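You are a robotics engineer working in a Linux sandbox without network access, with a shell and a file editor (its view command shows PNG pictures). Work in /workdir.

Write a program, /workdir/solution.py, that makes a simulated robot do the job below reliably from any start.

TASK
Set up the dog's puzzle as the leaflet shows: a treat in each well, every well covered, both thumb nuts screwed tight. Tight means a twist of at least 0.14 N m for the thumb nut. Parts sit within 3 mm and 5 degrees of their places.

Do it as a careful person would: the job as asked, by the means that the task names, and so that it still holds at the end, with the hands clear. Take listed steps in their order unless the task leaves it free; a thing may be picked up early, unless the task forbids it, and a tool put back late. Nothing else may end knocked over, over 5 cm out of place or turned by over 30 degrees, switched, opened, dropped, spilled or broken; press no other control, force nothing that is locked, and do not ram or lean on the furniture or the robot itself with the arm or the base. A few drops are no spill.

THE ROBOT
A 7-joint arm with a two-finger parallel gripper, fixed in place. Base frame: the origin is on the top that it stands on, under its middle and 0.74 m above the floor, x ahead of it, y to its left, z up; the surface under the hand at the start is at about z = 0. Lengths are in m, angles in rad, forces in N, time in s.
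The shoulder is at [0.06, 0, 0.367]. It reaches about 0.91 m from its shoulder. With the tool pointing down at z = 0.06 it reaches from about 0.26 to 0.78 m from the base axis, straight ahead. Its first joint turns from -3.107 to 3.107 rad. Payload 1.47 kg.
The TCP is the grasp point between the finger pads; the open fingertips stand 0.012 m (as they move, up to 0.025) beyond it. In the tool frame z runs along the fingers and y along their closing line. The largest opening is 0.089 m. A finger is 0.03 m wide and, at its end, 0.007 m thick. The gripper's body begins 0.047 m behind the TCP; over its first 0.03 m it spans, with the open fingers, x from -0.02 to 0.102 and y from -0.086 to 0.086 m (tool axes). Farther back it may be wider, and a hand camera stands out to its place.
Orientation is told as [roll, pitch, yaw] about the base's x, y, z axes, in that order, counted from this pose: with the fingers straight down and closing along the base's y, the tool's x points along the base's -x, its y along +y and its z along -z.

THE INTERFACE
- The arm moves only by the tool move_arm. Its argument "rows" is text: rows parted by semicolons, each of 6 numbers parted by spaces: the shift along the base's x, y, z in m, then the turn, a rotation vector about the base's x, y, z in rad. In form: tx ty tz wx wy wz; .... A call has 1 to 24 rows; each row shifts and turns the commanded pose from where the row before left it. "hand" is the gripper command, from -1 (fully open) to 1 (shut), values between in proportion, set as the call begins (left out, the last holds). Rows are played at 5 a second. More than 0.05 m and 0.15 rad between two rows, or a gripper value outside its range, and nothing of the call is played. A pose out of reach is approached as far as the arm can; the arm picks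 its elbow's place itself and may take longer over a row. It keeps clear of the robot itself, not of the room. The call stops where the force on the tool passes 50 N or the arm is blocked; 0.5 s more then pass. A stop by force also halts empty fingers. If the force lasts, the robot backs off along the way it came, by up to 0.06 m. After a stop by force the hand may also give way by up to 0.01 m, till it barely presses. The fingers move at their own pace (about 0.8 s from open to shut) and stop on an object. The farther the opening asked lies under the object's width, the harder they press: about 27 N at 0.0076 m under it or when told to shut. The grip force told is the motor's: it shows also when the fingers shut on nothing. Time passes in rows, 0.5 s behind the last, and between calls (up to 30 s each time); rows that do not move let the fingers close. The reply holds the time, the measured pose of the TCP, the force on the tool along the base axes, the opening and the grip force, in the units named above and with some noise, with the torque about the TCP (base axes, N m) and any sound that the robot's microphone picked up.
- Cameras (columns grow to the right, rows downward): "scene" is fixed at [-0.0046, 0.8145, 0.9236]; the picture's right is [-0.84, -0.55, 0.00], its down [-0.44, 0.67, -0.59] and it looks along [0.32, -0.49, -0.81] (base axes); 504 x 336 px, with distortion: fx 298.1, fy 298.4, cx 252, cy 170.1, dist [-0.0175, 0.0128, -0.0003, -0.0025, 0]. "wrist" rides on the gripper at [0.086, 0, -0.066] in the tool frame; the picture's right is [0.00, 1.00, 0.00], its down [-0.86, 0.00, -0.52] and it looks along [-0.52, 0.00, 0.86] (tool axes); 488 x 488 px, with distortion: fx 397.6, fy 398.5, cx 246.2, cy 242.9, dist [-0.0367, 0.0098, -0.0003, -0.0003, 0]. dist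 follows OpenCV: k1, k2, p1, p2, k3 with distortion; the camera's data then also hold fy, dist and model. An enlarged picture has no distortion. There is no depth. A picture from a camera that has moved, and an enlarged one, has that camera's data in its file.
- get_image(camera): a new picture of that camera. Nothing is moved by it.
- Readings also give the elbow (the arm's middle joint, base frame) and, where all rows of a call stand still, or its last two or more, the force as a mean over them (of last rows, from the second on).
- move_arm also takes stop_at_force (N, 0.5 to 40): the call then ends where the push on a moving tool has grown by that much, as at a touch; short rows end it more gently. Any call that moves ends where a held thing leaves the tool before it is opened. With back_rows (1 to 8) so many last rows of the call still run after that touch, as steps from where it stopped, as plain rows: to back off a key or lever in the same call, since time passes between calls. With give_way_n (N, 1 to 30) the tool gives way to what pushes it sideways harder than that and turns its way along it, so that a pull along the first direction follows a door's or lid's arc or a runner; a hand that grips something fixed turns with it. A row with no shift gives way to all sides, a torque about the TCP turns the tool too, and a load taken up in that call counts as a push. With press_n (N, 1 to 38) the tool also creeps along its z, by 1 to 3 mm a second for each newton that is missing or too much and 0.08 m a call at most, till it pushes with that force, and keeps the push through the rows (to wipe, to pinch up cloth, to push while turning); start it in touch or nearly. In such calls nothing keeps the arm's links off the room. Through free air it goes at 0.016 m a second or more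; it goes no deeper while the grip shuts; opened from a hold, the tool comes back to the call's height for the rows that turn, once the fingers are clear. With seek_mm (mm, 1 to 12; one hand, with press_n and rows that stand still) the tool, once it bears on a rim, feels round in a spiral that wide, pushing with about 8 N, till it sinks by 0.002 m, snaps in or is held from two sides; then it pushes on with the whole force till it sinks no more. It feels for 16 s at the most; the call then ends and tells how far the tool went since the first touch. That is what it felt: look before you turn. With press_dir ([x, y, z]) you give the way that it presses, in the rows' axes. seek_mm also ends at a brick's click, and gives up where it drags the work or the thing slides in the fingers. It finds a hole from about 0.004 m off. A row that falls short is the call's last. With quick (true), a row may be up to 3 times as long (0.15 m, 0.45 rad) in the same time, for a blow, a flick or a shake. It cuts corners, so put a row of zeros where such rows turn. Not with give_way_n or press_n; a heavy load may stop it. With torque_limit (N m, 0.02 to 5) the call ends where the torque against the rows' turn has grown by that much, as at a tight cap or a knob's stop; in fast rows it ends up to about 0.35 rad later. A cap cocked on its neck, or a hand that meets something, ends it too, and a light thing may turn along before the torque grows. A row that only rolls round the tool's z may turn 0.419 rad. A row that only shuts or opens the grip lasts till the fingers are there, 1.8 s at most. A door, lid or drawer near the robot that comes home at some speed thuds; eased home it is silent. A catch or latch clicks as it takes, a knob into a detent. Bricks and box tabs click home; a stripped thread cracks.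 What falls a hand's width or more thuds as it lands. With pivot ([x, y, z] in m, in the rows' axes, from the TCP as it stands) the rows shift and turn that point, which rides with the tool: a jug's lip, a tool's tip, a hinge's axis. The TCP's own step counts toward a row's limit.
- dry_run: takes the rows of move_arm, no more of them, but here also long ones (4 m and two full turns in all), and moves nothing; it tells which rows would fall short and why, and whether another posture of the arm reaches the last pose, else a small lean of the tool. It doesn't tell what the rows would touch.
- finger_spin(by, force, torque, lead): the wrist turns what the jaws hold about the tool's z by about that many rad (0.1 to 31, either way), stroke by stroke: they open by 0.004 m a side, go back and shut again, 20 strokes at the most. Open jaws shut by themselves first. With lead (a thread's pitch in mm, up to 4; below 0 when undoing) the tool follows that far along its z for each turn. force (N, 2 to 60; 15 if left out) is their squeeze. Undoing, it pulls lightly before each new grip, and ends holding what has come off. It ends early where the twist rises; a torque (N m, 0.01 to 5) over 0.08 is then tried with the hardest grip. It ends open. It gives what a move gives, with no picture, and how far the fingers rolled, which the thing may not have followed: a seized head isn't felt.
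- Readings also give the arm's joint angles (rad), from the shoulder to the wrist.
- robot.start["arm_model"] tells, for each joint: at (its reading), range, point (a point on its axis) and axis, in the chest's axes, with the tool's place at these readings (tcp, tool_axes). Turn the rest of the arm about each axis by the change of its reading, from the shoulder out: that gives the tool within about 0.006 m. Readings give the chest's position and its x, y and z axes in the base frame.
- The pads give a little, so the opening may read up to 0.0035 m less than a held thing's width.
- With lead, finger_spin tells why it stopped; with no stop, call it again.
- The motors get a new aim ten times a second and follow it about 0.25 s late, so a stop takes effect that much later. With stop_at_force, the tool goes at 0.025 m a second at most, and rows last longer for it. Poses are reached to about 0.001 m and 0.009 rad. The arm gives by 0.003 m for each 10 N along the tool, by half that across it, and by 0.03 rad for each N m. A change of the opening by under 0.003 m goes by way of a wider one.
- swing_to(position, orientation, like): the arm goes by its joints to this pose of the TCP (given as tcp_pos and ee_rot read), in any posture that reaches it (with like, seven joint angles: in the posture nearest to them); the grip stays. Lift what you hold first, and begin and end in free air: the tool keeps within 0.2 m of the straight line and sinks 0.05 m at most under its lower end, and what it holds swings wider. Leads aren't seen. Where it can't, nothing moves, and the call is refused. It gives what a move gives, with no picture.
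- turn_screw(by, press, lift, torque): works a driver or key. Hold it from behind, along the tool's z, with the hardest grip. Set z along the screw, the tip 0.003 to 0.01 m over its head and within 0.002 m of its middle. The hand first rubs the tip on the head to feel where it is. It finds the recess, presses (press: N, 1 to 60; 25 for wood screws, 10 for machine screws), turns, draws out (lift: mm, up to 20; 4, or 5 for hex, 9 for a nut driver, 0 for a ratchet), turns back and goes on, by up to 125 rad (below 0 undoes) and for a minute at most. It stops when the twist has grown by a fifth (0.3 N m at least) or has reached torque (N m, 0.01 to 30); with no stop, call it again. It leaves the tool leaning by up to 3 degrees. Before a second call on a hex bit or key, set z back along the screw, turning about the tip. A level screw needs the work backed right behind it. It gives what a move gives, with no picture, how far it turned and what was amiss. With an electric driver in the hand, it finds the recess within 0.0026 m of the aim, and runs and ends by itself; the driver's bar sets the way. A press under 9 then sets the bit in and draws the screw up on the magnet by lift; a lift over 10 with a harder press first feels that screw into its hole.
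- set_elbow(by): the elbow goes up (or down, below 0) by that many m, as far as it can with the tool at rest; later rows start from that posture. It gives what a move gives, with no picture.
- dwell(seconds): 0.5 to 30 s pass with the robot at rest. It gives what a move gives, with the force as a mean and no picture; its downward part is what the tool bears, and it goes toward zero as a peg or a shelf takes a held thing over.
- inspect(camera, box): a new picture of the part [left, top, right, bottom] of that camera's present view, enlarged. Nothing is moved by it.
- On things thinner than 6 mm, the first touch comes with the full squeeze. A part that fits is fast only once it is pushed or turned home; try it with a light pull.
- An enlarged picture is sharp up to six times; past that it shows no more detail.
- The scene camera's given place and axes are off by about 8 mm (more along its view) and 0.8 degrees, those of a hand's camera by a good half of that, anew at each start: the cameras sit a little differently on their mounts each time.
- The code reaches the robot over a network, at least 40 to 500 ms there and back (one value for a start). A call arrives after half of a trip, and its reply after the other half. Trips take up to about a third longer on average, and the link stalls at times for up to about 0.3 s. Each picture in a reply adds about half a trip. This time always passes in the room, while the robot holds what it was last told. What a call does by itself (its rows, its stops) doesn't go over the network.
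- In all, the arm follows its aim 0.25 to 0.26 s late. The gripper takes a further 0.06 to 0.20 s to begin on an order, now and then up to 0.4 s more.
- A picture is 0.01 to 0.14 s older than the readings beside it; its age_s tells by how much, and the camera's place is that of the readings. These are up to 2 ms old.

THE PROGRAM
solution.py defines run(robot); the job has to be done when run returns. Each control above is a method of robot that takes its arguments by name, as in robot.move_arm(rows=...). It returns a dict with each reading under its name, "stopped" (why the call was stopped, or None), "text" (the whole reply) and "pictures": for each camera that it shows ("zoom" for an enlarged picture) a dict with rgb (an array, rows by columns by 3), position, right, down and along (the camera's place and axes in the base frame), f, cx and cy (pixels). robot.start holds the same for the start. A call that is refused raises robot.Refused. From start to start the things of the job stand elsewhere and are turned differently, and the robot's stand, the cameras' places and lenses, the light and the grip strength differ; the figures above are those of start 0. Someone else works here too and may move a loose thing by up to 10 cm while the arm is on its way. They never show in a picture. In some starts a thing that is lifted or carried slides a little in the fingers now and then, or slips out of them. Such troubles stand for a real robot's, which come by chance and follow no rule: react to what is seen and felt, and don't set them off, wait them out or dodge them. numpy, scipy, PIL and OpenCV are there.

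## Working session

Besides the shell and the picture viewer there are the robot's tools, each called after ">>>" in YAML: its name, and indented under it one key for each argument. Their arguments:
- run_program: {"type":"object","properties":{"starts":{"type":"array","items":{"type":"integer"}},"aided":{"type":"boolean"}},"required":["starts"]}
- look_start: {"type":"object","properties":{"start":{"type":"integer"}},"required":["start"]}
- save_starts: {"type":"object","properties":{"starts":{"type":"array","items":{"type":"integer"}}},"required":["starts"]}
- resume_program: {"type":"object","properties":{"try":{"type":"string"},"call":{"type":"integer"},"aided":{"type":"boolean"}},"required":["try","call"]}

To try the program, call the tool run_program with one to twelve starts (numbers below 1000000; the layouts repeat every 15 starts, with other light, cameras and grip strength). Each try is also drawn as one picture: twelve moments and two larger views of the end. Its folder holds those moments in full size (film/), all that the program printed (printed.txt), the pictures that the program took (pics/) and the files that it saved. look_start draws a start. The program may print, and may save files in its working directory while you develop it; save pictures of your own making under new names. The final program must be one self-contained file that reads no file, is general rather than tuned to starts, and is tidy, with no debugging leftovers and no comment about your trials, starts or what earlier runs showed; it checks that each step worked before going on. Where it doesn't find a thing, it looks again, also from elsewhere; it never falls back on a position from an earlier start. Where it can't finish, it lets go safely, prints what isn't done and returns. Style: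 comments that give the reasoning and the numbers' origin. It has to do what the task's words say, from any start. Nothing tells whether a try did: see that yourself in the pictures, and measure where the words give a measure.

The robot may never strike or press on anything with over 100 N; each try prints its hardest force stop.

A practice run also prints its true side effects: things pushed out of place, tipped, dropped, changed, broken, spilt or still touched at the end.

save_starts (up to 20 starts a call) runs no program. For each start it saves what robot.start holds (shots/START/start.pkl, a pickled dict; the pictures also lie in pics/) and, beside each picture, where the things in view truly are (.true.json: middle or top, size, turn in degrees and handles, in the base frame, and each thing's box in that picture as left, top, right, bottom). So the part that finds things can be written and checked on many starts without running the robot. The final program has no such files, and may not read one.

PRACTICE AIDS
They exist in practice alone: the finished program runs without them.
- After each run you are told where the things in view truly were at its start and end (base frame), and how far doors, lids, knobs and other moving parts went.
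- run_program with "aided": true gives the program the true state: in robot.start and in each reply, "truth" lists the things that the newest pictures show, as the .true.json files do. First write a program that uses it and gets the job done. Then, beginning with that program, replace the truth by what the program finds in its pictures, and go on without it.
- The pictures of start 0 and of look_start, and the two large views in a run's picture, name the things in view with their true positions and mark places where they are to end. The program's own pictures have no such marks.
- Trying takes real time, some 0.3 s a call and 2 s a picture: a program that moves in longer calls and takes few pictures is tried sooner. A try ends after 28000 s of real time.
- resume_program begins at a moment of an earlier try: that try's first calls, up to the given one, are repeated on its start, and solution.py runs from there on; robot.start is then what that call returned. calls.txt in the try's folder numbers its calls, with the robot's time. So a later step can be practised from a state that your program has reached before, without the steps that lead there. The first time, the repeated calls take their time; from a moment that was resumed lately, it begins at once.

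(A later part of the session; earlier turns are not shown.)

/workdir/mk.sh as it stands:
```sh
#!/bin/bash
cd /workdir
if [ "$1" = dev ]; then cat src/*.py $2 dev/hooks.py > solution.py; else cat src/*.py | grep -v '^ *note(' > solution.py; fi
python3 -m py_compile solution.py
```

```bash
cd /workdir && cat src/2_vision.py
```

```text
# ----------------------------------------------------------------------------------- vision
TABLE_GREEN = np.array([0.82, 1.0, 0.80])  # the table's colour in neutral light
WOOD_HUE = (30, 44)


class Camera:
    """What is learnt about the hand's camera during the job."""

    def __init__(self, start):
        self.mount = inverse(reading_pose(start)) @ camera_pose(start["pictures"]["wrist"])
        self.gains = np.ones(3)

    def balance(self, views):
        """Takes out the colour cast, by the table that fills much of these views."""
        pixels = np.vstack([view.rgb[::4, ::4].reshape(-1, 3) for view in views]).astype(float)
        red, green, blue = pixels.T
        table = pixels[(green > 0.545 * (red + blue)) & (green > 0.98 * red) & (green > 50)]
        if len(table):
            colour = np.median(table, axis=0)
            self.gains = TABLE_GREEN / colour * colour[1]
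        for view in views:
            view.develop()


def reading_pose(reply):
    roll, pitch, yaw = reply["ee_rot"]
    return tool_pose(reply["tcp_pos"], yaw, pitch, roll)


def camera_pose(picture):
    result = pose(picture["position"])
    axes = np.array([picture["right"], picture["down"], picture["along"]]).T
    result[:3, :3] = Rotation.from_matrix(axes).as_matrix()
    return result


class View:
    """One picture of the hand's camera.

    It is placed by the tool's reading, in which the arm is also steered: the camera's place
    as told with the picture differs from that by about a millimetre.
    """

    def __init__(self, picture, camera, tool, gap):
        self.camera, self.tool, self.gap = camera, tool, gap
        self.rgb = np.asarray(picture["rgb"])
        self.shape = self.rgb.shape[:2]
        self.focal = np.array([picture["f"], picture.get("fy", picture["f"])])
        # cx and cy count from the picture's corner, array indices from a pixel's middle.
        self.centre = np.array([picture["cx"], picture["cy"]]) - 0.5
        self.dist = np.array(picture.get("dist", np.zeros(5)), float)
        self.develop()

    def develop(self):
        smooth = cv2.GaussianBlur((self.rgb * self.camera.gains).astype(np.float32), (0, 0), 0.8)
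        self.smooth = smooth
        hue, self.saturation, self.value = cv2.split(cv2.cvtColor(smooth, cv2.COLOR_RGB2HSV))
        self.hue = (hue + 90) % 360 - 90
        red, green, blue = cv2.split(smooth)
        self.table = (green > 0.545 * (red + blue) + 1) & (np.abs(red - blue) < 0.2 * green)
        # Shares of colour ignore shadows; the offsets keep the grain of dark pixels down.
        self.chroma = smooth / (smooth.sum(axis=2, keepdims=True) + 20)
        self.log = np.log(smooth + 10)

    @property
    def pose(self):
        return self.tool @ self.camera.mount

    def pixels(self, points):
        """Where points given in the camera's frame show."""
        x, y = np.clip(points[:, :2] / np.maximum(points[:, 2:], 0.005), -3, 3).T
        k1, k2, p1, p2, k3 = self.dist
        r2 = np.minimum(x * x + y * y, 1.5)  # beyond the picture the lens model does not hold
        radial = 1 + r2 * (k1 + r2 * (k2 + r2 * k3))
        bent = np.c_[x * radial + 2 * p1 * x * y + p2 * (r2 + 2 * x * x),
                     y * radial + 2 * p2 * x * y + p1 * (r2 + 2 * y * y)]
        return bent * self.focal + self.centre

    def project(self, points):
        return self.pixels(moved(inverse(self.pose), points))

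    def on_level(self, pixels, z):
        """The points at height z that these pixels show."""
        flat = (np.reshape(pixels, (-1, 1, 2)) - self.centre) / self.focal
        flat = cv2.undistortPoints(flat, np.eye(3), self.dist)[:, 0]
        rays = np.c_[flat, np.ones(len(flat))] @ self.pose[:3, :3].T
        eye = self.pose[:3, 3]
        return eye + rays * ((z - eye[2]) / np.minimum(rays[:, 2:], -0.05))

    def read(self, layer, pixels, outside=0):
        """A layer's values at these pixels."""
        columns, rows = np.round(pixels).astype(int).T
        inside = (rows >= 0) & (rows < self.shape[0]) & (columns >= 0) & (columns < self.shape[1])
        return np.where(inside, layer[rows * inside, columns * inside], outside)

    def paint(self, solids, frame=np.eye(4), grow=0):
        """The pixels that these solids cover, with a rim of so many more."""
        mask = np.zeros(self.shape, np.uint8)
        to_camera = inverse(self.pose) @ frame
        for solid in solids:
            corners = moved(to_camera, solid)
            if corners[:, 2].max() > 0.02:
                hull = cv2.convexHull(np.round(self.pixels(corners) * 8).astype(np.int32))
                cv2.fillConvexPoly(mask, hull, 1, shift=3)
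        return grown(mask, grow)

    def fingers(self, grow=5):
        return self.paint(finger_solids(self.gap), self.tool, grow)

    def coloured(self, hue, saturation):
        return ((self.hue > hue[0]) & (self.hue < hue[1]) & (self.saturation > saturation)
                & (self.value > 14))

    def table_top(self):
        """The table with whatever stands on it: the hull of its green."""
        green = cv2.erode(self.table.astype(np.uint8), np.ones((5, 5), np.uint8))
        _, labels, stats, _ = cv2.connectedComponentsWithStats(green)
        areas = stats[1:, cv2.CC_STAT_AREA]
        mask = np.zeros(self.shape, np.uint8)
        if len(areas) and areas.max() > 500:
            large = np.isin(labels, 1 + np.flatnonzero(areas > 0.05 * areas.max()))
            cv2.fillConvexPoly(mask, cv2.convexHull(cv2.findNonZero(large.astype(np.uint8))), 1)
        return grown(mask, 4)


def grown(mask, by):
    kernel = cv2.getStructuringElement(cv2.MORPH_ELLIPSE, (2 * by + 1, 2 * by + 1))
    return cv2.dilate(mask.astype(np.uint8), kernel) > 0


def patches(mask, least):
    """The connected patches of a mask, the largest first, without thin fringes of colour."""
    opened = cv2.morphologyEx(mask.astype(np.uint8), cv2.MORPH_OPEN, np.ones((3, 3), np.uint8))
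    _, labels, stats, _ = cv2.connectedComponentsWithStats(opened)
    areas = stats[1:, cv2.CC_STAT_AREA]
    return [labels == 1 + index for index in np.argsort(-areas) if areas[index] >= least]


def centroid(mask):
    moments = cv2.moments(mask.astype(np.uint8), binaryImage=True)
    return np.array([moments["m10"], moments["m01"]]) / max(moments["m00"], 1)


def outline(view, solids, to_camera):
    """Points on the outline of joined solids, with directions that run round it clockwise."""
    seen = [view.pixels(moved(to_camera, solid)).astype(np.float32) for solid in solids]
    orders = [cv2.convexHull(pixels, returnPoints=False).ravel() for pixels in seen]
    points, directions = [], []
    for index, (solid, order) in enumerate(zip(solids, orders)):
        spots, ways = along_edges(list(zip(solid[order], solid[np.roll(order, -1)])), 0.002)
        pixels = view.pixels(moved(to_camera, spots))
        free = np.ones(len(spots), bool)
        for other in range(len(solids)):
            if other != index:
                hull = seen[other][orders[other]]
                free &= [cv2.pointPolygonTest(hull, tuple(pixel), True) < -1.5 for pixel in pixels]
        points.append(spots[free])
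        directions.append(ways[free])
    return np.vstack(points), np.vstack(directions)


class Sight:
    """A model's edges as looked for in one view.

    Edges in the hidden pixels are left out, and so are those that lie behind the blockers.
    """

    def __init__(self, view, hidden, blockers=None):
        self.view, self.hidden, self.blockers = view, hidden, blockers

    def edges(self, to_camera):
        return board_edges(inverse(to_camera)[:3, 3])

    def contrast(self, pixels):
        """How strong an edge is between each two samples across the model's edge."""
        return np.linalg.norm(self.steps(self.view.log, pixels), axis=-1)

    @staticmethod
    def samples(layer, pixels):
        pixels = pixels.astype(np.float32)
        return cv2.remap(layer, pixels[..., 0], pixels[..., 1], cv2.INTER_LINEAR,
                         borderMode=cv2.BORDER_REPLICATE)

    def steps(self, layer, pixels):
        values = self.samples(layer, pixels)
        return values[:, 8:] - values[:, :-8]

    def sharpest(self, pixels):
        """Near 1 where the brightness steps more than it does close by.

        Colour tells which edge it is, but spreads from the brighter side; this tells just where it is.
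        """
        step = np.linalg.norm(self.steps(self.view.smooth, pixels), axis=-1)
        return step / (ndimage.maximum_filter1d(step, 17, axis=1) + 0.5)

    def match(self, to_camera, reach):
        """Searches across the edges for their image, as far as reach (m) to either side.

        Gives the model's points, the pixels found for them, the normals there, and which
        of the points have a clear edge.
        """
        view = self.view
        points, directions = self.edges(to_camera)
        near = moved(to_camera, points)
        pixels = view.pixels(near)
        along = view.pixels(moved(to_camera, points + 1e-4 * directions)) - pixels
        along /= np.linalg.norm(along, axis=1, keepdims=True) + 1e-12
        normals = np.c_[along[:, 1], -along[:, 0]]
        shown = (near[:, 2] > 0.03) & ~view.read(self.hidden, pixels, True).astype(bool)
        shown &= np.all((pixels > 3) & (pixels < np.array(view.shape[::-1]) - 4), axis=1)
        if self.blockers:
            shown &= ~self.blockers.hide(view.pose[:3, 3], moved(view.pose, near))
        points, pixels, normals = points[shown], pixels[shown], normals[shown]
        if not len(points):
            return points, pixels, normals, np.zeros(0, bool)
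        span = max(2.5, reach * view.focal[0] / np.median(near[shown, 2]))
        offsets = np.arange(-span - 1, span + 1.01, 0.25)  # a step spans 8 samples, or 2 pixels
        strength = self.contrast(pixels[:, None] + offsets[:, None] * normals[:, None])
        offsets = offsets[4:-4]
        # Among edges of like strength the nearest is the likeliest.
        best = (strength * (1 - 0.4 * (offsets / span) ** 2)).argmax(axis=1)
        found = pixels + offsets[best, None] * normals
        clear = (strength[np.arange(len(best)), best] > 0.06) & (best > 0) & (best < len(offsets) - 1)
        return points, found, normals, clear & ~view.read(self.hidden, found, True).astype(bool)


class PartSight(Sight):
    """A part's outline, which is where its own colour ends."""

    def __init__(self, view, hidden, kind, blockers=None):
        super().__init__(view, hidden, blockers)
        self.kind = kind
        self.colour = self.shades = None

    def edges(self, to_camera):
        view = self.view
        if self.colour is None:
            own = view.paint(self.kind.solids, view.pose @ to_camera) & ~self.hidden
            own &= view.coloured(self.kind.hue, self.kind.saturation)
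            self.colour = np.median(view.chroma[own], axis=0) if own.any() else np.full(3, np.nan)
            # Its lit and its shaded sides differ, so the colour near each place is kept too.
            weights = own[..., None] + np.float32(0.001)
            colours = np.where(own[..., None], view.chroma, self.colour)
            sums = cv2.blur(np.dstack([colours * weights, weights]), (15, 15))
            self.shades = (sums[..., :3] / sums[..., 3:]).astype(np.float32)
        return outline(view, self.kind.solids, to_camera)

    def contrast(self, pixels):
        chroma = self.samples(self.view.chroma, pixels)
        offsets = chroma - self.colour
        # Glare draws the part's colour towards white, so that way is also left out once.
        paler = 1 / 3 - self.colour
        glare = np.clip(offsets @ paler / (paler @ paler), 0, 1)[..., None] * paler
        near = self.samples(self.shades, pixels.mean(axis=1, keepdims=True))
        unlike = np.linalg.norm([offsets, offsets - glare, chroma - near], axis=-1)
        ending = ndimage.maximum_filter1d((unlike[..., 8:] - unlike[..., :-8]).max(axis=0), 9, axis=1)
        return np.nan_to_num(4 * ending * self.sharpest(pixels))


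class LeafletSight(Sight):
    """The leaflet's outline, which is where the table's green begins."""

    def edges(self, to_camera):
        return outline(self.view, [LEAFLET_HULL], to_camera)

    def contrast(self, pixels):
        greener = ndimage.maximum_filter1d(self.steps(self.view.chroma, pixels) @ (-1, 2, -1), 9, axis=1)
        return 3 * greener * self.sharpest(pixels)


@dataclass
class Fit:
    values: np.ndarray
    share: float    # of the edge points in view that lie on an edge in the picture
    misfit: float   # their mean distance from it, in pixels, with the far ones counted as just off it


def refine(sights, to_camera, spread, reaches, tolerance=1.3):
    """Fits values so that the edges of to_camera(values, view) fall on those in the views.

    The values start at zero and are held to it by their spread. Each round searches less far.
    A point lies on an edge if it is within tolerance pixels of it.
    """
    spread = np.asarray(spread, float)
    values, errors, total = np.zeros(len(spread)), np.zeros(0), 0
    for reach in reaches:
        matches = [sight.match(to_camera(values, sight.view), reach) for sight in sights]
        total = sum(len(clear) for *_, clear in matches)

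        def distances(trial):
            return np.concatenate([
                ((sight.view.pixels(moved(to_camera(trial, sight.view), points[clear]))
                  - found[clear]) * normals[clear]).sum(axis=1)
                for sight, (points, found, normals, clear) in zip(sights, matches)])

        scale = max(0.6, 500 * reach)  # pixels; matches further off than this count little
        for _ in range(4):
            errors = distances(values)
            slopes = np.array([(distances(values + 1e-5 * unit) - errors) / 1e-5
                               for unit in np.eye(len(values))])
            # Neighbouring points err alike, so each counts as if it were off by 2 pixels.
            weights = 1 / (1 + (errors / scale) ** 2) / 2.0 ** 2
            values = values - np.linalg.solve(
                (slopes * weights) @ slopes.T + np.diag(spread ** -2),
                (slopes * weights) @ errors + values / spread ** 2)
        errors = np.abs(distances(values))
    total = max(total, 12)  # a handful of points proves nothing
    most = 1.5 * tolerance
    return Fit(values, (errors < tolerance).sum() / total,
               (np.minimum(errors, most).sum() + most * (total - len(errors))) / total)


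def shifted(frame, values):
    """A frame after a shift along the base's axes and a turn about its own origin."""
    result = twist(np.r_[0, 0, 0, values[3:6]]) @ frame
    result[:3, 3] = frame[:3, 3] + values[:3]
    return result


def fit_pose(sights, guess, spread, reaches, tolerance=1.3):
    """Refines a pose in the base frame; spread holds for its shift and its turn."""
    fit = refine(sights, lambda values, view: inverse(view.pose) @ shifted(guess, values),
                 spread, reaches, tolerance)
    return shifted(guess, fit.values), fit


FIXED = 1e-5  # the spread of a value that is known


def flat(shift, turn, height=FIXED):
    """The spread of a thing that lies level."""
    return [shift, shift, height, FIXED, FIXED, turn]


def rough_pose(view, patch, kind, z, hidden):
    """The level pose at height z in which a part best covers a patch."""
    middle = centroid(patch)
    height = z + kind.height / 3
    start = view.on_level(middle, height)[0]
    best = Thing(kind, pose(start), 0.0)
    for yaw in np.arange(0, kind.symmetry, np.pi / 18) if kind.symmetry else [0.0]:
        frame = pose((*start[:2], z), yaw)
        for _ in range(2):
            drawn = view.paint(kind.solids, frame) & ~hidden
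            if drawn.any():
                frame[:2, 3] += (start - view.on_level(centroid(drawn), height)[0])[:2]
        drawn = view.paint(kind.solids, frame) & ~hidden
        match = (drawn & patch).sum() / (drawn | patch).sum()
        if match > best.match:
            best = Thing(kind, frame, match)
    return best


def crossing(views, masks):
    """The point at which the rays through the masks' middles meet; for one ray, the deck's level."""
    weights = np.diag([0, 0, 1e-4])
    pulls = weights[2] * DECK
    for view, mask in zip(views, masks):
        eye = view.pose[:3, 3]
        ray = view.on_level(centroid(mask), 0)[0] - eye
        across = np.eye(3) - np.outer(ray, ray) / (ray @ ray)
        weights, pulls = weights + across, pulls + across @ eye
    return np.linalg.solve(weights, pulls)


def hole_votes(views, frame):
    """In how many views, less those that speak against it, a nut's dark hole is in its foot."""
    votes = 0
    for view, (z, side) in itertools.product(views, ((0, -1), (NUT.height, 1))):
        way = view.pose[:3, 3] - moved(frame, (0, 0, z))
        if side * frame[:3, 2] @ way > 0.25 * np.linalg.norm(way):
            inner, ring = (np.median(view.read(view.value, view.project(moved(frame, disc(radius, z)))))
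                           for radius in (0.0015, 0.009))
            votes += -side if inner < 0.6 * ring else side
    return votes


def tumbled_pose(sights, masks, ground):
    """The pose, in any orientation, that best fits a part's patches in several views; and how well."""
    kind, views = sights[0].kind, [sight.view for sight in sights]
    middle = crossing(views, masks)
    faces = np.vstack([kind.corners * (share, share, 1) for share in (1, 0.5, 0)])

    def drawn(frame):
        return [sight.view.paint(kind.solids, frame) & ~sight.hidden for sight in sights]

    def match(frame):
        return np.mean([(one & other).sum() / (one | other).sum() for one, other in zip(drawn(frame), masks)])

    def sense(frame):
        """The outline hardly tells up from down; but a part neither floats nor sinks in."""
        room = ground.distance(moved(frame, faces))
        return -5 * max(0, -room, room - 0.008) + (0.04 * hole_votes(views, frame) if kind is NUT else 0)

    step = np.pi / 8
    guesses = []
    for tilt in step * np.arange(5 if kind is TREAT else 9):  # a treat is as good either way up
        for way in np.linspace(0, 2 * np.pi, max(1, round(16 * np.sin(tilt))), endpoint=False):
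            for yaw in np.arange(0, max(kind.symmetry, step) - 0.01, step):
                frame = pose(middle, way, tilt) @ pose((0, 0, -kind.height / 3), yaw)
                guesses.append(pose(middle - crossing(views, drawn(frame))) @ frame)
    fits = [fit_pose(sights, guess, [0.006] * 3 + [0.25] * 3, (0.006, 0.004, 0.002, 0.001, 0.001))
            for guess in sorted(guesses, key=lambda guess: -match(guess) - sense(guess))[:16]]
    note("tumbled", kind.name, [(frame, fit, float(match(frame)), float(sense(frame))) for frame, fit in fits])
    return max(((frame, (fit.share + match(frame)) / 2) for frame, fit in fits),
               key=lambda pair: pair[1] + sense(pair[0]))


def shade_fits(view, patch, kind):
    """Treats and covers share their hue, but a cover is either stronger in colour or aglare."""
    strong = np.median(view.saturation[patch]) > 0.72
    light = np.median(view.value[patch]) / table_value(view)
    return {TREAT: not strong and light < 1.35, COVER: strong or light > 1}.get(kind, True)


def spot_parts(view, hidden):
    """The parts that lie on the table in this view, roughly placed."""
    hidden = hidden | view.fingers()
    allowed = view.table_top() & ~hidden
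    things = []
    for kind in KINDS:
        for patch in patches(view.coloured(kind.hue, kind.saturation) & allowed, 25):
            place = view.on_level(centroid(patch), 0.01)[0]
            size = view.paint(kind.solids, pose((*place[:2], 0))).sum()
            if shade_fits(view, patch, kind) and 0.3 * size < patch.sum() < 1.8 * size:
                thing = rough_pose(view, patch, kind, 0.0, hidden)
                thing.match *= min(1.0, patch.sum() / (0.7 * size))  # less if partly hidden
                things.append(thing)
    return [thing for thing in things if thing.match > 0.3]


def board_patch(view, hidden):
    """The largest patch of wood on the table, or None."""
    wood = view.coloured(WOOD_HUE, 0.36) & view.table_top() & ~hidden
    found = patches(wood, 1500)
    return found[0] if found else None


def paper_and_print(view):
    """The pixels of paper, and those among coloured drawings on it; a pale wall has none of these."""
    paper = (view.saturation < 0.2) & ~view.table & (view.value > 0.7 * table_value(view))
    ink = (view.saturation > 0.3) & ~view.table & (view.value > 0.3 * table_value(view))
    outlines = ink & grown(paper, 3) & ~grown(view.table & (view.saturation > 0.12), 4)
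    # The drawings are up to 50 pixels wide and as far apart; a lone edge does not outlast this.
    drawn = ~grown(~grown(outlines, 25), 31)
    printed = grown(drawn, 22) & ~view.table
    return paper | printed, printed


def find_leaflet(views):
    """The leaflet's pose: where a printed sheet stands behind a strip of bare table."""
    across = np.linspace(-0.195, 0.195, 9)
    up = np.linspace(0.015, 0.29, 6)
    sheet = moved(LEAFLET_SHEET, [(x, y, 0) for x in across for y in up])
    beside = moved(LEAFLET_SHEET, [(side * 0.232, y, 0) for side in (-1, 1) for y in up])
    before = np.array([(x, -0.018, 0) for x in np.linspace(-0.22, 0.22, 13)])
    layers = [[cv2.GaussianBlur(((2.0 * mask - 1) * ~view.fingers()).astype(np.float32), (0, 0), 3)
               for mask in (*paper_and_print(view), view.table)] for view in views]

    def scores(trials, printed=1):
        x, y, yaw = (column[:, None] for column in trials.T)
        total = np.zeros(len(trials))
        for points, layer, sign in ((sheet, 0, 0.5), (sheet, 1, printed), (beside, 0, -1), (before, 2, 1.5)):
            placed = np.stack([x + np.cos(yaw) * points[:, 0] - np.sin(yaw) * points[:, 1],
                               y + np.sin(yaw) * points[:, 0] + np.cos(yaw) * points[:, 1],
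                               0 * x + points[:, 2]], axis=-1).reshape(-1, 3)
            for view, both in zip(views, layers):
                votes = view.read(both[layer], view.project(placed))
                total += sign * votes.reshape(len(trials), -1).sum(axis=1)
        return total

    # It stands within the arm's reach and faces the robot, give or take 50 degrees.
    trials = np.array([(*around_shoulder(bearing, radius, 0)[:2], bearing - np.pi / 2 + facing)
                       for radius in np.arange(0.3, 0.85, 0.03)
                       for bearing in np.arange(-1.9, 1.9, 0.045 / radius)
                       for facing in np.arange(-0.9, 0.91, 0.15)])
    trials = trials[np.argsort(-scores(trials))[:25]]
    for step in (0.016, 0.008, 0.008, 0.004, 0.002):
        moves = cuboid(*[(-1, 0, 1)] * 3) * (step, step, 4 * step)
        trials = (trials[:, None] + moves).reshape(-1, 3)
        # The print tells which thing it is, but only the paper's outline just where it stands.
        trials = trials[np.argsort(-scores(trials, printed=step > 0.01))[:25]]
    x, y, yaw = trials[0]
    return pose((x, y, 0), yaw), scores(trials[:1])[0] / len(sheet)


def table_value(view):
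    return np.median(view.value[view.table]) if view.table.any() else np.inf


def around_shoulder(bearing, radius, z):
    return np.array([SHOULDER[0] + radius * np.cos(bearing), radius * np.sin(bearing), z])


def bearing_of(place):
    return np.arctan2(place[1], place[0] - SHOULDER[0])


def radius_of(place):
    return np.hypot(place[0] - SHOULDER[0], place[1])


def board_guesses(view, patch):
    """The two poses, half a turn apart, of the rectangle round a patch of wood."""
    corners = view.on_level(cv2.findNonZero(patch.astype(np.uint8))[:, 0], DECK)[:, :2]
    middle, (length, width), degrees = cv2.minAreaRect(corners.astype(np.float32))
    yaw = np.radians(degrees + 90 * (width > length))
    return [pose((*middle, 0), yaw + turn) for turn in (0, np.pi)]
```

```bash
cd /workdir && python3 dev/show.py 059_start381 228 262 | cut -c1-190; python3 dev/show.py 059_start381 488 515 | cut -c1-190
```

```text
229 rim 1
229 measure slider [516.   58.7  -0. ][-0.  -0.  92.9] [s1.0/m0.25 s0.75/m0.89]
231 grip slider [-0.  -0.  37.6][ 180.    0. -105.] True
232 rim 1
232 measure slider [516.   59.2   0. ][ 0.  -0.  92.8] [s0.99/m0.4 s0.62/m0.97]
235 closed 0.0227 0.02395 28.1 [-0.1 -0.7 0.1]
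239 held slider [-0.3 -0.1 37.8][ -0.4  -0.1 -74.9] s0.86/m0.5 [-0.1 -0.  37.8][ -0.3  -0.2 -74.8]
239 track [ 539.  -246.9    0.4][ -0.  -0. -54.] s0.96/m0.41
241 held slider [ 0.3 -0.2 36.2][ -0.1  -0.2 -74.6] s0.85/m0.51 [-0.1 -0.  37.8][ -0.3  -0.2 -74.8]
241 track [ 538.7 -247.4    0.4][ -0.   -0.  -53.9] s0.96/m0.53
243 setback the slider met something over the board
246 held slider [-0.4  0.  37.7][ -0.4  -0.2 -74.7] s1.0/m0.21 [-0.1 -0.  37.8][ -0.3  -0.2 -74.8]
253 rim 1
253 measure slider [ 378.9 -357.7   -0. ][-0.   0.  45.4] [s1.0/m0.21 s0.72/m0.96]
254 elbow [-0.1  0.2 -0.6  2.5  0.1  0.1  0.2] [-0.1  0.2 -0.6  2.5  0.1  0.1  0.2] [ 0.1 -0.7  0. ] None
256 grip slider [-0.  -0.  37.6][ 180.    0. -105.] True
257 rim 1
257 measure slider [ 379.1 -357.8   -0. ][-0.   0.  45.5] [s1.0/m0.28 s0.54/m1.07]
260 closed 0.0227 0.02395 27.6 [0.1 0.9 -0.4]
488 track [ 538.1 -247.3    0.4][ -0.   -0.  -53.8] s0.96/m0.47
488 fitted left thumb nut [0.1 0.2 0.1][-0.  0. -0.] s0.88/m0.52 0.8895
491 rim 1
491 measure thumb nut [ 200.3 -117.7    0. ][ 0. -0. -0.] [s1.0/m0.24]
493 grip thumb nut [ 1.5 -1.5 31.2][180.   17.2 -45. ] False
494 rim 1
494 measure thumb nut [ 200.4 -117.6    0. ][ 0. -0. -0.] [s0.98/m0.32]
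497 closed 0.0001 0.03 22.7 [0.5 -0.3 0.8]
499 setback the fingers missed the thumb nut
504 elbow [-0.6 -0.8 -0.7  3.1 -0.2  0.9 -1.9] [-1.1 -0.7 -0.   3.1  0.4  0.9 -2.3] [-1.  -0.5  0.2] None
507 rim 0.9819
507 measure thumb nut [153.2 -79.9   0. ][-0.  0. -0.] [s0.98/m0.35]
508 elbow [-0.9 -0.8 -0.9  3.1 -0.2  1.1 -2.3] [-0.9 -0.8 -0.9  3.1 -0.2  1.1 -2.3] [1.3 0.1 0.1] None
511 grip thumb nut [ 3.4 -0.9 31.9][180.   25.8 -15. ] False
512 rim 0.9744
512 measure thumb nut [152.9 -79.9   0. ][-0.  0. -0.] [s0.95/m0.44]
515 closed 0.0295 0.02994 28.1 [0.6 0 1.2]
```

```bash
cd /workdir && python3 dev/show.py 059_start381 238 244 -c -q | cut -c1-260; python3 dev/show.py 059_start381 493 499 -c -q | cut -c1-260; python3 dev/show.py 059_start381 490 512 -p -q
```

```text
238 move_arm ['go', 'travel', 'bring'] {'rows': 20} [ 505.4 -273.   113.6] [-0.5, 1.1, 0.4] 0.0227 
239 get_image ['_picture', 'bring', 'put_lid'] {'camera': 'wrist'} taken   
240 move_arm ['line', 'touch', 'bring'] {'rows': 7, 'stop_at_force': 3.0} [ 505.6 -272.    82. ] [-0.6, -0.2, -0.3] 0.0227 
241 get_image ['_picture', 'bring', 'put_lid'] {'camera': 'wrist'} taken   
242 move_arm ['line', 'touch', 'bring'] {'rows': 1, 'stop_at_force': 3.0} [ 504.5 -272.8   81. ] [0.8, 0.0, -0.5] 0.0227 stopped in row 1: the force on the tool changed by as much as was asked; the com
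243 move_arm ['line', 'bring', 'put_lid'] {'rows': 2} [ 502.7 -272.5  111.7] [0.1, -0.2, -1.2] 0.0227 
244 dry_run ['go', 'travel', 'set_down'] {'rows': 23} every row is in reach   
493 move_arm ['go', 'travel', 'reach_for'] {'rows': 10, 'hand': -0.03603603603603589} [ 208.7 -124.6   74.6] [0.6, 0.1, 0.1] 0.0461 
494 get_image ['_picture', 'pick', 'fetch'] {'camera': 'wrist'} taken   
495 move_arm ['line', 'pick', 'fetch'] {'rows': 1} [ 208.8 -124.6   74.6] [1.1, 0.1, -0.6] 0.0461 
496 move_arm ['line', 'touch', 'pick'] {'rows': 15, 'stop_at_force': 3.0} [ 202.7 -119.3   31.5] [0.9, -0.1, 0.3] 0.0461 
497 move_arm ['pick', 'fetch', 'fill'] {'rows': 1, 'hand': 1.0} [ 202.7 -119.4   31.5] [0.5, -0.3, 0.8] 0.0001 
498 move_arm ['let_go', 'pick', 'fetch'] {'rows': 1, 'hand': -0.03603603603603589} [ 202.7 -119.4   31.4] [-0.5, 0.6, 0.8] 0.0465 
499 move_arm ['line', 'back_off', 'let_go'] {'rows': 4} [ 209.1 -126.3   75. ] [-0.4, 0.4, -0.6] 0.0465 
```

View /workdir/my/show.png

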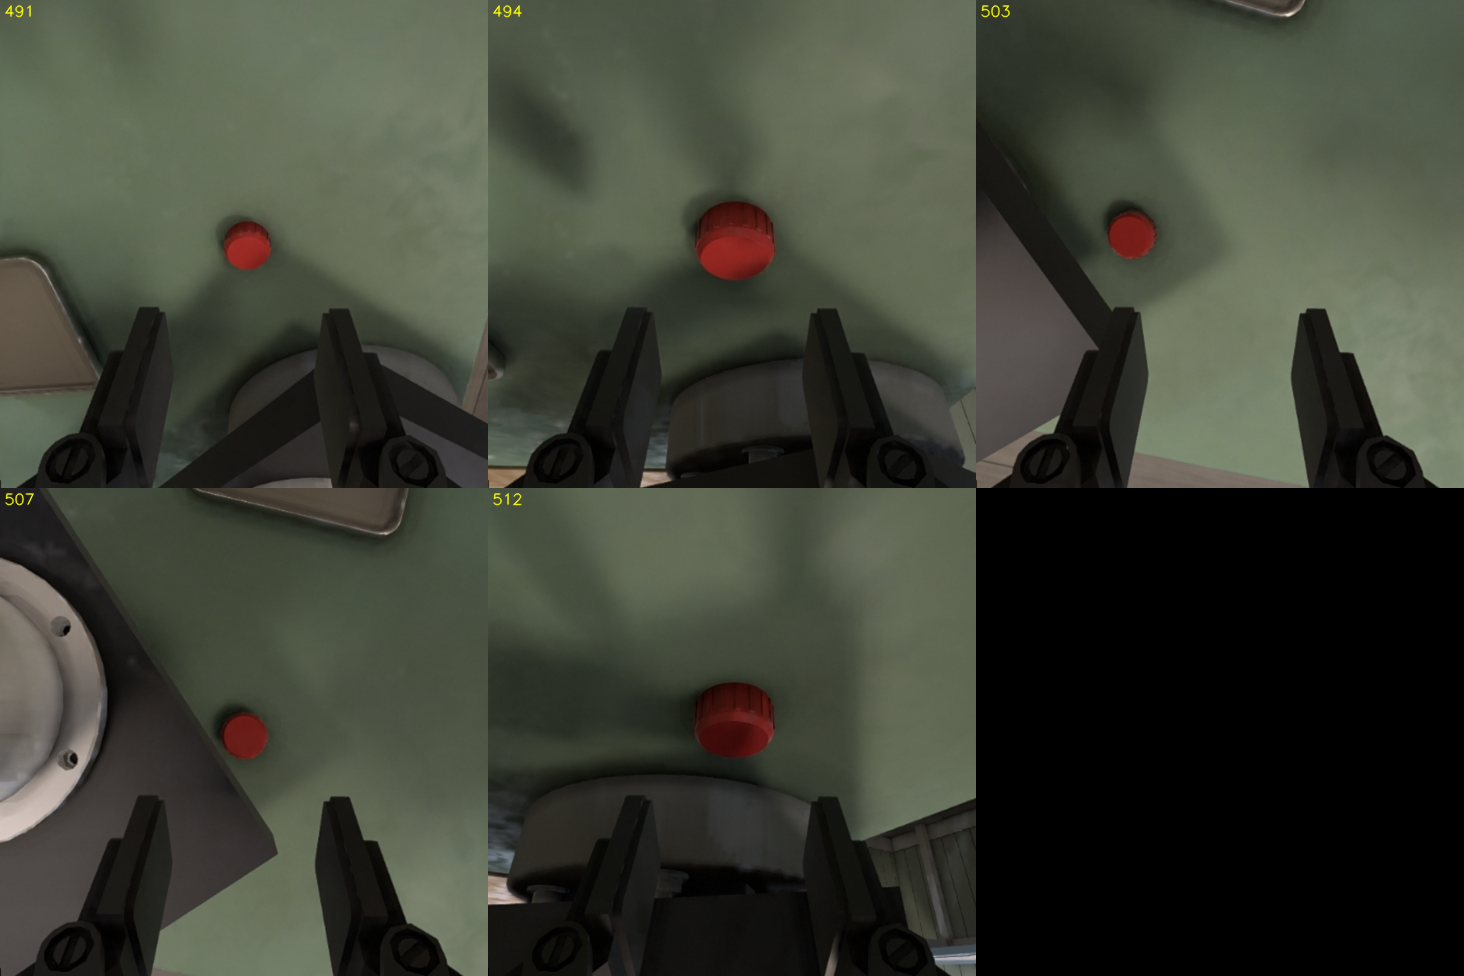

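```bash
cd /workdir && ./mk.sh && python3 dev/lint.py; wc -l solution.py; grep -n "note(\|open(\|pickle\|truth" solution.py; cp solution.py my/final_060.py; rm -rf my/src_060; cp -r src my/src_060; md5sum solution.py; df -h /workdir | tail -1
```

```text
2293 solution.py
dc1fabffcb379b92153af9ed40088ae3  solution.py
/dev/vda        252G  6.7G   75G   9% /
```

>>> run_program:
  starts: [396,397,398,399,400,401,402,403,404,405]
  aided: false

```text
start 396: the program ran to its end; ended at 1166 s after 527 calls; force stops 0; side effects: none; picture: runs/060_start396/film.png
truly, at the start (base frame, m): puzzle board middle [0.539, -0.247, 0.025], turned -54.0 degrees; bone treat middle [0.364, 0.078, 0.012], turned -178.0 degrees; bone treat middle [0.493, 0.15, 0.008], turned 156.0 degrees; bone treat middle [0.214, 0.21, 0.008], turned 151.0 degrees; bone treat middle [0.418, 0.34, 0.008], turned 130.0 degrees; bone treat middle [0.443, 0.201, 0.008], turned -2.0 degrees; puzzle slider middle [0.751, -0.332, 0.014], turned 30.0 degrees; swing cover middle [0.647, -0.489, 0.015], turned -17.0 degrees; puzzle slider middle [0.516, 0.059, 0.014], turned 93.0 degrees; swing cover middle [0.63, -0.009, 0.015], turned -66.0 degrees; bone block middle [0.443, -0.003, 0.016], turned 38.0 degrees; thumb nut middle [0.2, -0.118, 0.008], turned 1.0 degrees; thumb nut middle [0.294, -0.168, 0.008], turned 62.0 degrees
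truly, at the end (base frame, m): puzzle board middle [0.539, -0.247, 0.025], turned -54.0 degrees; puzzle slider middle [0.464, -0.218, 0.046], turned -53.0 degrees; swing cover middle [0.61, -0.275, 0.047], turned 127.0 degrees; puzzle slider middle [0.544, -0.327, 0.046], turned 126.0 degrees; swing cover middle [0.534, -0.17, 0.047], turned -54.0 degrees; bone block middle [0.504, -0.273, 0.048], turned -54.0 degrees; thumb nut middle [0.635, -0.307, 0.049], turned 83.0 degrees
Setback: the part has slipped out of the fingers.
Setback: the slider has been moved.
The puzzle is set up.

start 397: the program ran to its end; ended at 1054 s after 469 calls; force stops 0; side effects: none; picture: runs/060_start397/film.png
truly, at the start (base frame, m): puzzle board middle [0.453, -0.117, 0.025], turned -45.0 degrees; bone treat middle [0.207, 0.28, 0.008], turned 136.0 degrees; bone treat middle [0.265, 0.074, 0.012], turned -62.0 degrees; bone treat middle [0.501, 0.021, 0.008], turned 94.0 degrees; bone treat middle [0.311, -0.026, 0.008], turned 50.0 degrees; bone treat middle [0.587, -0.023, 0.008], turned -141.0 degrees; puzzle slider middle [0.32, -0.203, 0.014], turned -150.0 degrees; swing cover middle [0.571, -0.452, 0.015], turned -101.0 degrees; puzzle slider middle [0.382, -0.362, 0.014], turned 91.0 degrees; swing cover middle [0.708, -0.296, 0.015], turned -145.0 degrees; bone block middle [0.672, -0.106, 0.016], turned 0.0 degrees; thumb nut middle [0.171, 0.12, 0.008], turned -58.0 degrees; thumb nut middle [0.381, 0.237, 0.008], turned -66.0 degrees; dog puzzle leaflet middle [0.66, 0.155, 0.133], turned -46.0 degrees; treat tray middle [0.286, 0.074, 0.005], turned -45.0 degrees
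truly, at the end (base frame, m): puzzle board middle [0.451, -0.117, 0.025], turned -45.0 degrees; puzzle slider middle [0.373, -0.1, 0.046], turned -45.0 degrees; swing cover middle [0.527, -0.132, 0.047], turned 135.0 degrees; puzzle slider middle [0.47, -0.196, 0.046], turned 135.0 degrees; swing cover middle [0.435, -0.042, 0.047], turned -45.0 degrees; bone block middle [0.422, -0.148, 0.048], turned -45.0 degrees; thumb nut middle [0.406, -0.013, 0.049], turned 12.0 degrees; thumb nut middle [0.555, -0.161, 0.049], turned -47.0 degrees; treat tray middle [0.286, 0.074, 0.005], turned -45.0 degrees; dog puzzle leaflet middle [0.66, 0.155, 0.133], turned -46.0 degrees
The puzzle is set up.

start 398: the program ran to its end; ended at 1106 s after 491 calls; force stops 0; side effects: none; picture: runs/060_start398/film.png
truly, at the start (base frame, m): puzzle board middle [0.325, -0.278, 0.025], turned -91.0 degrees; bone treat middle [0.304, -0.065, 0.012], turned -159.0 degrees; bone treat middle [0.103, -0.228, 0.008], turned 119.0 degrees; bone treat middle [0.466, 0.096, 0.008], turned -117.0 degrees; bone treat middle [0.385, 0.001, 0.012], turned -78.0 degrees; bone treat middle [0.452, -0.168, 0.008], turned -78.0 degrees; puzzle slider middle [0.473, -0.327, 0.014], turned 63.0 degrees; swing cover middle [0.063, -0.491, 0.015], turned -2.0 degrees; puzzle slider middle [0.231, -0.592, 0.014], turned 176.0 degrees; swing cover middle [0.426, -0.639, 0.015], turned -18.0 degrees; bone block middle [0.574, -0.532, 0.016], turned 5.0 degrees; thumb nut middle [0.459, -0.005, 0.008], turned 162.0 degrees
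truly, at the end (base frame, m): puzzle board middle [0.325, -0.278, 0.025], turned -91.0 degrees; puzzle slider middle [0.282, -0.346, 0.046], turned 89.0 degrees; swing cover middle [0.368, -0.214, 0.047], turned -91.0 degrees; puzzle slider middle [0.283, -0.21, 0.046], turned -90.0 degrees; swing cover middle [0.367, -0.344, 0.047], turned 89.0 degrees; bone block middle [0.283, -0.278, 0.048], turned -91.0 degrees; thumb nut middle [0.369, -0.173, 0.049], turned -143.0 degrees; thumb nut middle [0.366, -0.383, 0.049], turned 10.0 degrees; treat tray middle [0.305, -0.05, 0.005], turned -90.0 degrees; dog puzzle leaflet middle [0.624, -0.25, 0.133], turned -90.0 degrees
Setback: the slider has been moved.
The puzzle is set up.

start 399: the program ran to its end; ended at 1036 s after 479 calls; force stops 0; side effects: none; picture: runs/060_start399/film.png
truly, at the start (base frame, m): puzzle board middle [0.305, -0.39, 0.025], turned -92.0 degrees; bone treat middle [0.155, -0.214, 0.008], turned 45.0 degrees; bone treat middle [0.48, -0.085, 0.008], turned 101.0 degrees; bone treat middle [0.446, -0.442, 0.008], turned -47.0 degrees; bone treat middle [0.281, -0.118, 0.012], turned 113.0 degrees; bone treat middle [0.481, -0.354, 0.008], turned 43.0 degrees; puzzle slider middle [0.455, -0.523, 0.014], turned 26.0 degrees; swing cover middle [0.45, -0.691, 0.015], turned -64.0 degrees; puzzle slider middle [0.125, -0.313, 0.014], turned -114.0 degrees; swing cover middle [0.325, -0.646, 0.015], turned -62.0 degrees; bone block middle [0.146, -0.74, 0.016], turned -56.0 degrees; thumb nut middle [0.31, -0.001, 0.008], turned -79.0 degrees; treat tray middle [0.305, -0.14, 0.005], turned -95.0 degrees; dog puzzle leaflet middle [0.624, -0.308, 0.133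], turned -90.0 degrees
truly, at the end (base frame, m): puzzle board middle [0.304, -0.39, 0.025], turned -92.0 degrees; puzzle slider middle [0.259, -0.457, 0.046], turned 88.0 degrees; swing cover middle [0.343, -0.456, 0.047], turned 88.0 degrees; puzzle slider middle [0.264, -0.321, 0.046], turned -93.0 degrees; swing cover middle [0.348, -0.326, 0.047], turned -92.0 degrees; bone block middle [0.262, -0.389, 0.048], turned -92.0 degrees; thumb nut middle [0.35, -0.286, 0.049], turned -55.0 degrees; thumb nut middle [0.342, -0.496, 0.049], turned 96.0 degrees; treat tray middle [0.305, -0.14, 0.005], turned -95.0 degrees; dog puzzle leaflet middle [0.624, -0.308, 0.133], turned -90.0 degrees
Setback: the bone block has been moved.
The puzzle is set up.

start 400: the program ran to its end; ended at 1138 s after 505 calls; force stops 0; side effects: none; picture: runs/060_start400/film.png
truly, at the start (base frame, m): puzzle board middle [0.328, 0.301, 0.025], turned -7.0 degrees; bone treat middle [0.188, 0.123, 0.008], turned -164.0 degrees; bone treat middle [0.268, 0.439, 0.008], turned 22.0 degrees; bone treat middle [0.195, 0.485, 0.008], turned -83.0 degrees; bone treat middle [-0.006, 0.294, 0.012], turned 71.0 degrees; bone treat middle [0.016, 0.377, 0.012], turned -124.0 degrees; puzzle slider middle [0.524, 0.121, 0.014], turned 84.0 degrees; swing cover middle [0.722, 0.18, 0.015], turned 48.0 degrees; puzzle slider middle [0.388, 0.106, 0.014], turned 39.0 degrees; swing cover middle [0.709, 0.394, 0.015], turned 18.0 degrees; bone block middle [0.585, 0.367, 0.016], turned -55.0 degrees; thumb nut middle [-0.02, 0.516, 0.008], turned 61.0 degrees; thumb nut middle [0.065, 0.477, 0.008], turned 43.0 degrees; dog puzzle leaflet middle [0.25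, 0.624, 0.133], turned 0.0 degrees; treat tray middle [0.05, 0.305, 0.005], turned 0.0 degrees
truly, at the end (base frame, m): puzzle board middle [0.328, 0.299, 0.025], turned -8.0 degrees; puzzle slider middle [0.39, 0.248, 0.046], turned 172.0 degrees; swing cover middle [0.398, 0.333, 0.047], turned 172.0 degrees; puzzle slider middle [0.254, 0.267, 0.046], turned -8.0 degrees; swing cover middle [0.27, 0.35, 0.047], turned -8.0 degrees; bone block middle [0.323, 0.257, 0.048], turned 172.0 degrees; thumb nut middle [0.438, 0.327, 0.049], turned 62.0 degrees; thumb nut middle [0.23, 0.355, 0.049], turned 37.0 degrees; treat tray middle [0.05, 0.305, 0.005], turned 0.0 degrees; dog puzzle leaflet middle [0.25, 0.624, 0.133], turned 0.0 degrees
Setback: the bone block has been moved.
The puzzle is set up.

start 401: the program ran to its end; ended at 1102 s after 507 calls; force stops 0; side effects: none; picture: runs/060_start401/film.png
truly, at the start (base frame, m): puzzle board middle [0.436, 0.342, 0.025], turned 92.0 degrees; bone treat middle [0.093, 0.458, 0.008], turned 26.0 degrees; bone treat middle [0.127, 0.229, 0.012], turned 171.0 degrees; bone treat middle [0.27, 0.131, 0.008], turned 146.0 degrees; bone treat middle [0.274, 0.324, 0.008], turned -179.0 degrees; bone treat middle [0.284, 0.396, 0.008], turned 147.0 degrees; puzzle slider middle [0.595, 0.085, 0.014], turned 71.0 degrees; swing cover middle [0.738, 0.161, 0.015], turned -154.0 degrees; puzzle slider middle [0.624, 0.302, 0.014], turned 98.0 degrees; swing cover middle [0.729, 0.452, 0.015], turned -163.0 degrees; bone block middle [0.582, 0.43, 0.016], turned 75.0 degrees; thumb nut middle [-0.06, 0.365, 0.008], turned 126.0 degrees; thumb nut middle [0.155, 0.439, 0.008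], turned 105.0 degrees
truly, at the end (base frame, m): puzzle board middle [0.435, 0.342, 0.025], turned 92.0 degrees; puzzle slider middle [0.476, 0.411, 0.046], turned 92.0 degrees; swing cover middle [0.391, 0.406, 0.047], turned -88.0 degrees; puzzle slider middle [0.48, 0.276, 0.046], turned 92.0 degrees; swing cover middle [0.395, 0.275, 0.047], turned 92.0 degrees; bone block middle [0.478, 0.343, 0.048], turned 91.0 degrees; thumb nut middle [0.39, 0.445, 0.049], turned 161.0 degrees; thumb nut middle [0.397, 0.235, 0.049], turned 169.0 degrees; dog puzzle leaflet middle [0.377, 0.605, 0.133], turned -2.0 degrees; treat tray middle [0.104, 0.251, 0.005], turned 12.0 degrees
Setback: the slider has been moved.
Setback: the swing cover has turned in the fingers.
Setback: the swing cover has turned in the fingers.
The puzzle is set up.

start 402: the program ran to its end; ended at 1185 s after 547 calls; force stops 0; side effects: none; picture: runs/060_start402/film.png
truly, at the start (base frame, m): puzzle board middle [0.443, -0.145, 0.025], turned 41.0 degrees; bone treat middle [0.294, 0.033, 0.012], turned 116.0 degrees; bone treat middle [0.368, 0.084, 0.008], turned 170.0 degrees; bone treat middle [0.176, -0.159, 0.008], turned 180.0 degrees; bone treat middle [0.291, -0.303, 0.008], turned 143.0 degrees; bone treat middle [0.179, 0.119, 0.008], turned -46.0 degrees; puzzle slider middle [0.496, -0.389, 0.014], turned 51.0 degrees; swing cover middle [0.572, -0.53, 0.015], turned -87.0 degrees; puzzle slider middle [0.605, -0.352, 0.014], turned 15.0 degrees; swing cover middle [0.755, -0.322, 0.015], turned 15.0 degrees; bone block middle [0.641, -0.189, 0.016], turned -165.0 degrees; thumb nut middle [0.419, 0.032, 0.008], turned -15.0 degrees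; thumb nut middle [0.362, 0.162, 0.008], turned -52.0 degrees; dog puzzle leaflet middle [0.617, 0.056, 0.133], turned -45.0 degrees; treat tray middle [0.251, -0.032, 0.005], turned -45.0 degrees
truly, at the end (base frame, m): puzzle board middle [0.442, -0.145, 0.025], turned 42.0 degrees; puzzle slider middle [0.42, -0.222, 0.046], turned 42.0 degrees; swing cover middle [0.366, -0.157, 0.047], turned 41.0 degrees; puzzle slider middle [0.522, -0.132, 0.046], turned 41.0 degrees; swing cover middle [0.463, -0.07, 0.047], turned -139.0 degrees; bone block middle [0.471, -0.177, 0.048], turned -139.0 degrees; thumb nut middle [0.336, -0.183, 0.049], turned 26.0 degrees; thumb nut middle [0.493, -0.044, 0.049], turned 64.0 degrees; treat tray middle [0.251, -0.032, 0.005], turned -45.0 degrees; dog puzzle leaflet middle [0.617, 0.056, 0.133], turned -45.0 degrees
The puzzle is set up.

start 403: the program ran to its end; ended at 1117 s after 540 calls; force stops 0; side effects: none; picture: runs/060_start403/film.png
truly, at the start (base frame, m): puzzle board middle [0.35, 0.25, 0.025], turned 0.0 degrees; bone treat middle [0.398, 0.079, 0.008], turned 42.0 degrees; bone treat middle [0.27, 0.04, 0.008], turned 172.0 degrees; bone treat middle [0.052, 0.308, 0.012], turned 43.0 degrees; bone treat middle [0.323, 0.375, 0.008], turned -141.0 degrees; bone treat middle [0.156, 0.391, 0.008], turned -131.0 degrees; puzzle slider middle [0.539, 0.074, 0.014], turned 148.0 degrees; swing cover middle [0.706, 0.206, 0.015], turned -46.0 degrees; puzzle slider middle [0.556, 0.221, 0.014], turned 21.0 degrees; swing cover middle [0.789, 0.381, 0.015], turned 23.0 degrees; bone block middle [0.591, 0.35, 0.016], turned 48.0 degrees; thumb nut middle [0.235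, 0.387, 0.008], turned -44.0 degrees; thumb nut middle [0.034, 0.467, 0.008], turned 43.0 degrees; dog puzzle leaflet middle [0.299, 0.55, 0.133], turned 4.0 degrees
truly, at the end (base frame, m): puzzle board middle [0.35, 0.249, 0.025], turned 0.0 degrees; puzzle slider middle [0.418, 0.206, 0.046], turned -180.0 degrees; swing cover middle [0.284, 0.291, 0.047], turned 0.0 degrees; puzzle slider middle [0.282, 0.205, 0.046], turned 0.0 degrees; swing cover middle [0.415, 0.29, 0.047], turned -180.0 degrees; bone block middle [0.35, 0.206, 0.048], turned 0.0 degrees; thumb nut middle [0.245, 0.291, 0.049], turned 64.0 degrees; thumb nut middle [0.455, 0.291, 0.049], turned -45.0 degrees; treat tray middle [0.075, 0.28, 0.005], turned -13.0 degrees; dog puzzle leaflet middle [0.299, 0.55, 0.133], turned 4.0 degrees
Setback: the thumb nut has been moved.
Setback: the thumb nut is off the axis that the hand turns about.
The puzzle is set up.

start 404: the program ran to its end; ended at 1053 s after 480 calls; force stops 0; side effects: none; picture: runs/060_start404/film.png
truly, at the start (base frame, m): puzzle board middle [0.297, -0.307, 0.025], turned -90.0 degrees; bone treat middle [0.448, -0.279, 0.008], turned 137.0 degrees; bone treat middle [0.276, -0.015, 0.012], turned -72.0 degrees; bone treat middle [0.457, -0.118, 0.008], turned -56.0 degrees; bone treat middle [0.372, -0.086, 0.012], turned -154.0 degrees; bone treat middle [0.35, 0.081, 0.008], turned -36.0 degrees; puzzle slider middle [0.298, -0.689, 0.014], turned -149.0 degrees; swing cover middle [0.079, -0.586, 0.015], turned 18.0 degrees; puzzle slider middle [0.228, -0.529, 0.014], turned 6.0 degrees; swing cover middle [0.466, -0.563, 0.015], turned 46.0 degrees; bone block middle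 [0.446, -0.404, 0.016], turned 11.0 degrees; thumb nut middle [0.281, 0.129, 0.008], turned -93.0 degrees; thumb nut middle [0.468, 0.108, 0.008], turned 168.0 degrees; dog puzzle leaflet middle [0.615, -0.224, 0.133], turned -92.0 degrees; treat tray middle [0.287, -0.062, 0.005], turned -83.0 degrees
truly, at the end (base frame, m): puzzle board middle [0.295, -0.306, 0.025], turned -89.0 degrees; puzzle slider middle [0.253, -0.374, 0.046], turned -89.0 degrees; swing cover middle [0.337, -0.37, 0.047], turned 91.0 degrees; puzzle slider middle [0.252, -0.239, 0.046], turned 91.0 degrees; swing cover middle [0.336, -0.24, 0.047], turned -89.0 degrees; bone block middle [0.252, -0.307, 0.048], turned -89.0 degrees; thumb nut middle [0.338, -0.411, 0.049], turned -109.0 degrees; thumb nut middle [0.336, -0.201, 0.049], turned -153.0 degrees; treat tray middle [0.287, -0.062, 0.005], turned -83.0 degrees; dog puzzle leaflet middle [0.615, -0.224, 0.133], turned -92.0 degrees
The puzzle is set up.

start 405: the program ran to its end; ended at 1210 s after 520 calls; force stops 0; side effects: none; picture: runs/060_start405/film.png
truly, at the start (base frame, m): puzzle board middle [0.3, 0.297, 0.025], turned -89.0 degrees; bone treat middle [0.223, 0.683, 0.008], turned 106.0 degrees; bone treat middle [0.155, 0.23, 0.008], turned 106.0 degrees; bone treat middle [0.222, 0.552, 0.012], turned 90.0 degrees; bone treat middle [0.157, 0.383, 0.008], turned -61.0 degrees; bone treat middle [0.144, 0.493, 0.008], turned 103.0 degrees; puzzle slider middle [0.449, -0.118, 0.014], turned 28.0 degrees; swing cover middle [0.179, -0.131, 0.015], turned 22.0 degrees; puzzle slider middle [0.212, 0.048, 0.014], turned 122.0 degrees; swing cover middle [0.411, 0.042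, 0.015], turned 57.0 degrees; bone block middle [0.463, 0.222, 0.016], turned -95.0 degrees; thumb nut middle [0.418, 0.679, 0.008], turned -134.0 degrees; thumb nut middle [0.476, 0.461, 0.008], turned -92.0 degrees; treat tray middle [0.313, 0.533, 0.005], turned -90.0 degrees
truly, at the end (base frame, m): puzzle board middle [0.299, 0.295, 0.025], turned -90.0 degrees; puzzle slider middle [0.256, 0.227, 0.046], turned 90.0 degrees; swing cover middle [0.341, 0.36, 0.047], turned -89.0 degrees; puzzle slider middle [0.256, 0.363, 0.046], turned 90.0 degrees; swing cover middle [0.341, 0.23, 0.047], turned 90.0 degrees; bone block middle [0.255, 0.296, 0.048], turned -90.0 degrees; thumb nut middle [0.341, 0.19, 0.049], turned -79.0 degrees; thumb nut middle [0.341, 0.4, 0.049], turned -18.0 degrees; treat tray middle [0.313, 0.533, 0.005], turned -90.0 degrees; dog puzzle leaflet middle [0.621, 0.376, 0.133], turned -90.0 degrees
Setback: the arm fell short.
Setback: stopped in row 15: the held thing left the tool; the commanded pose is now the measured one.
The puzzle is set up.
```

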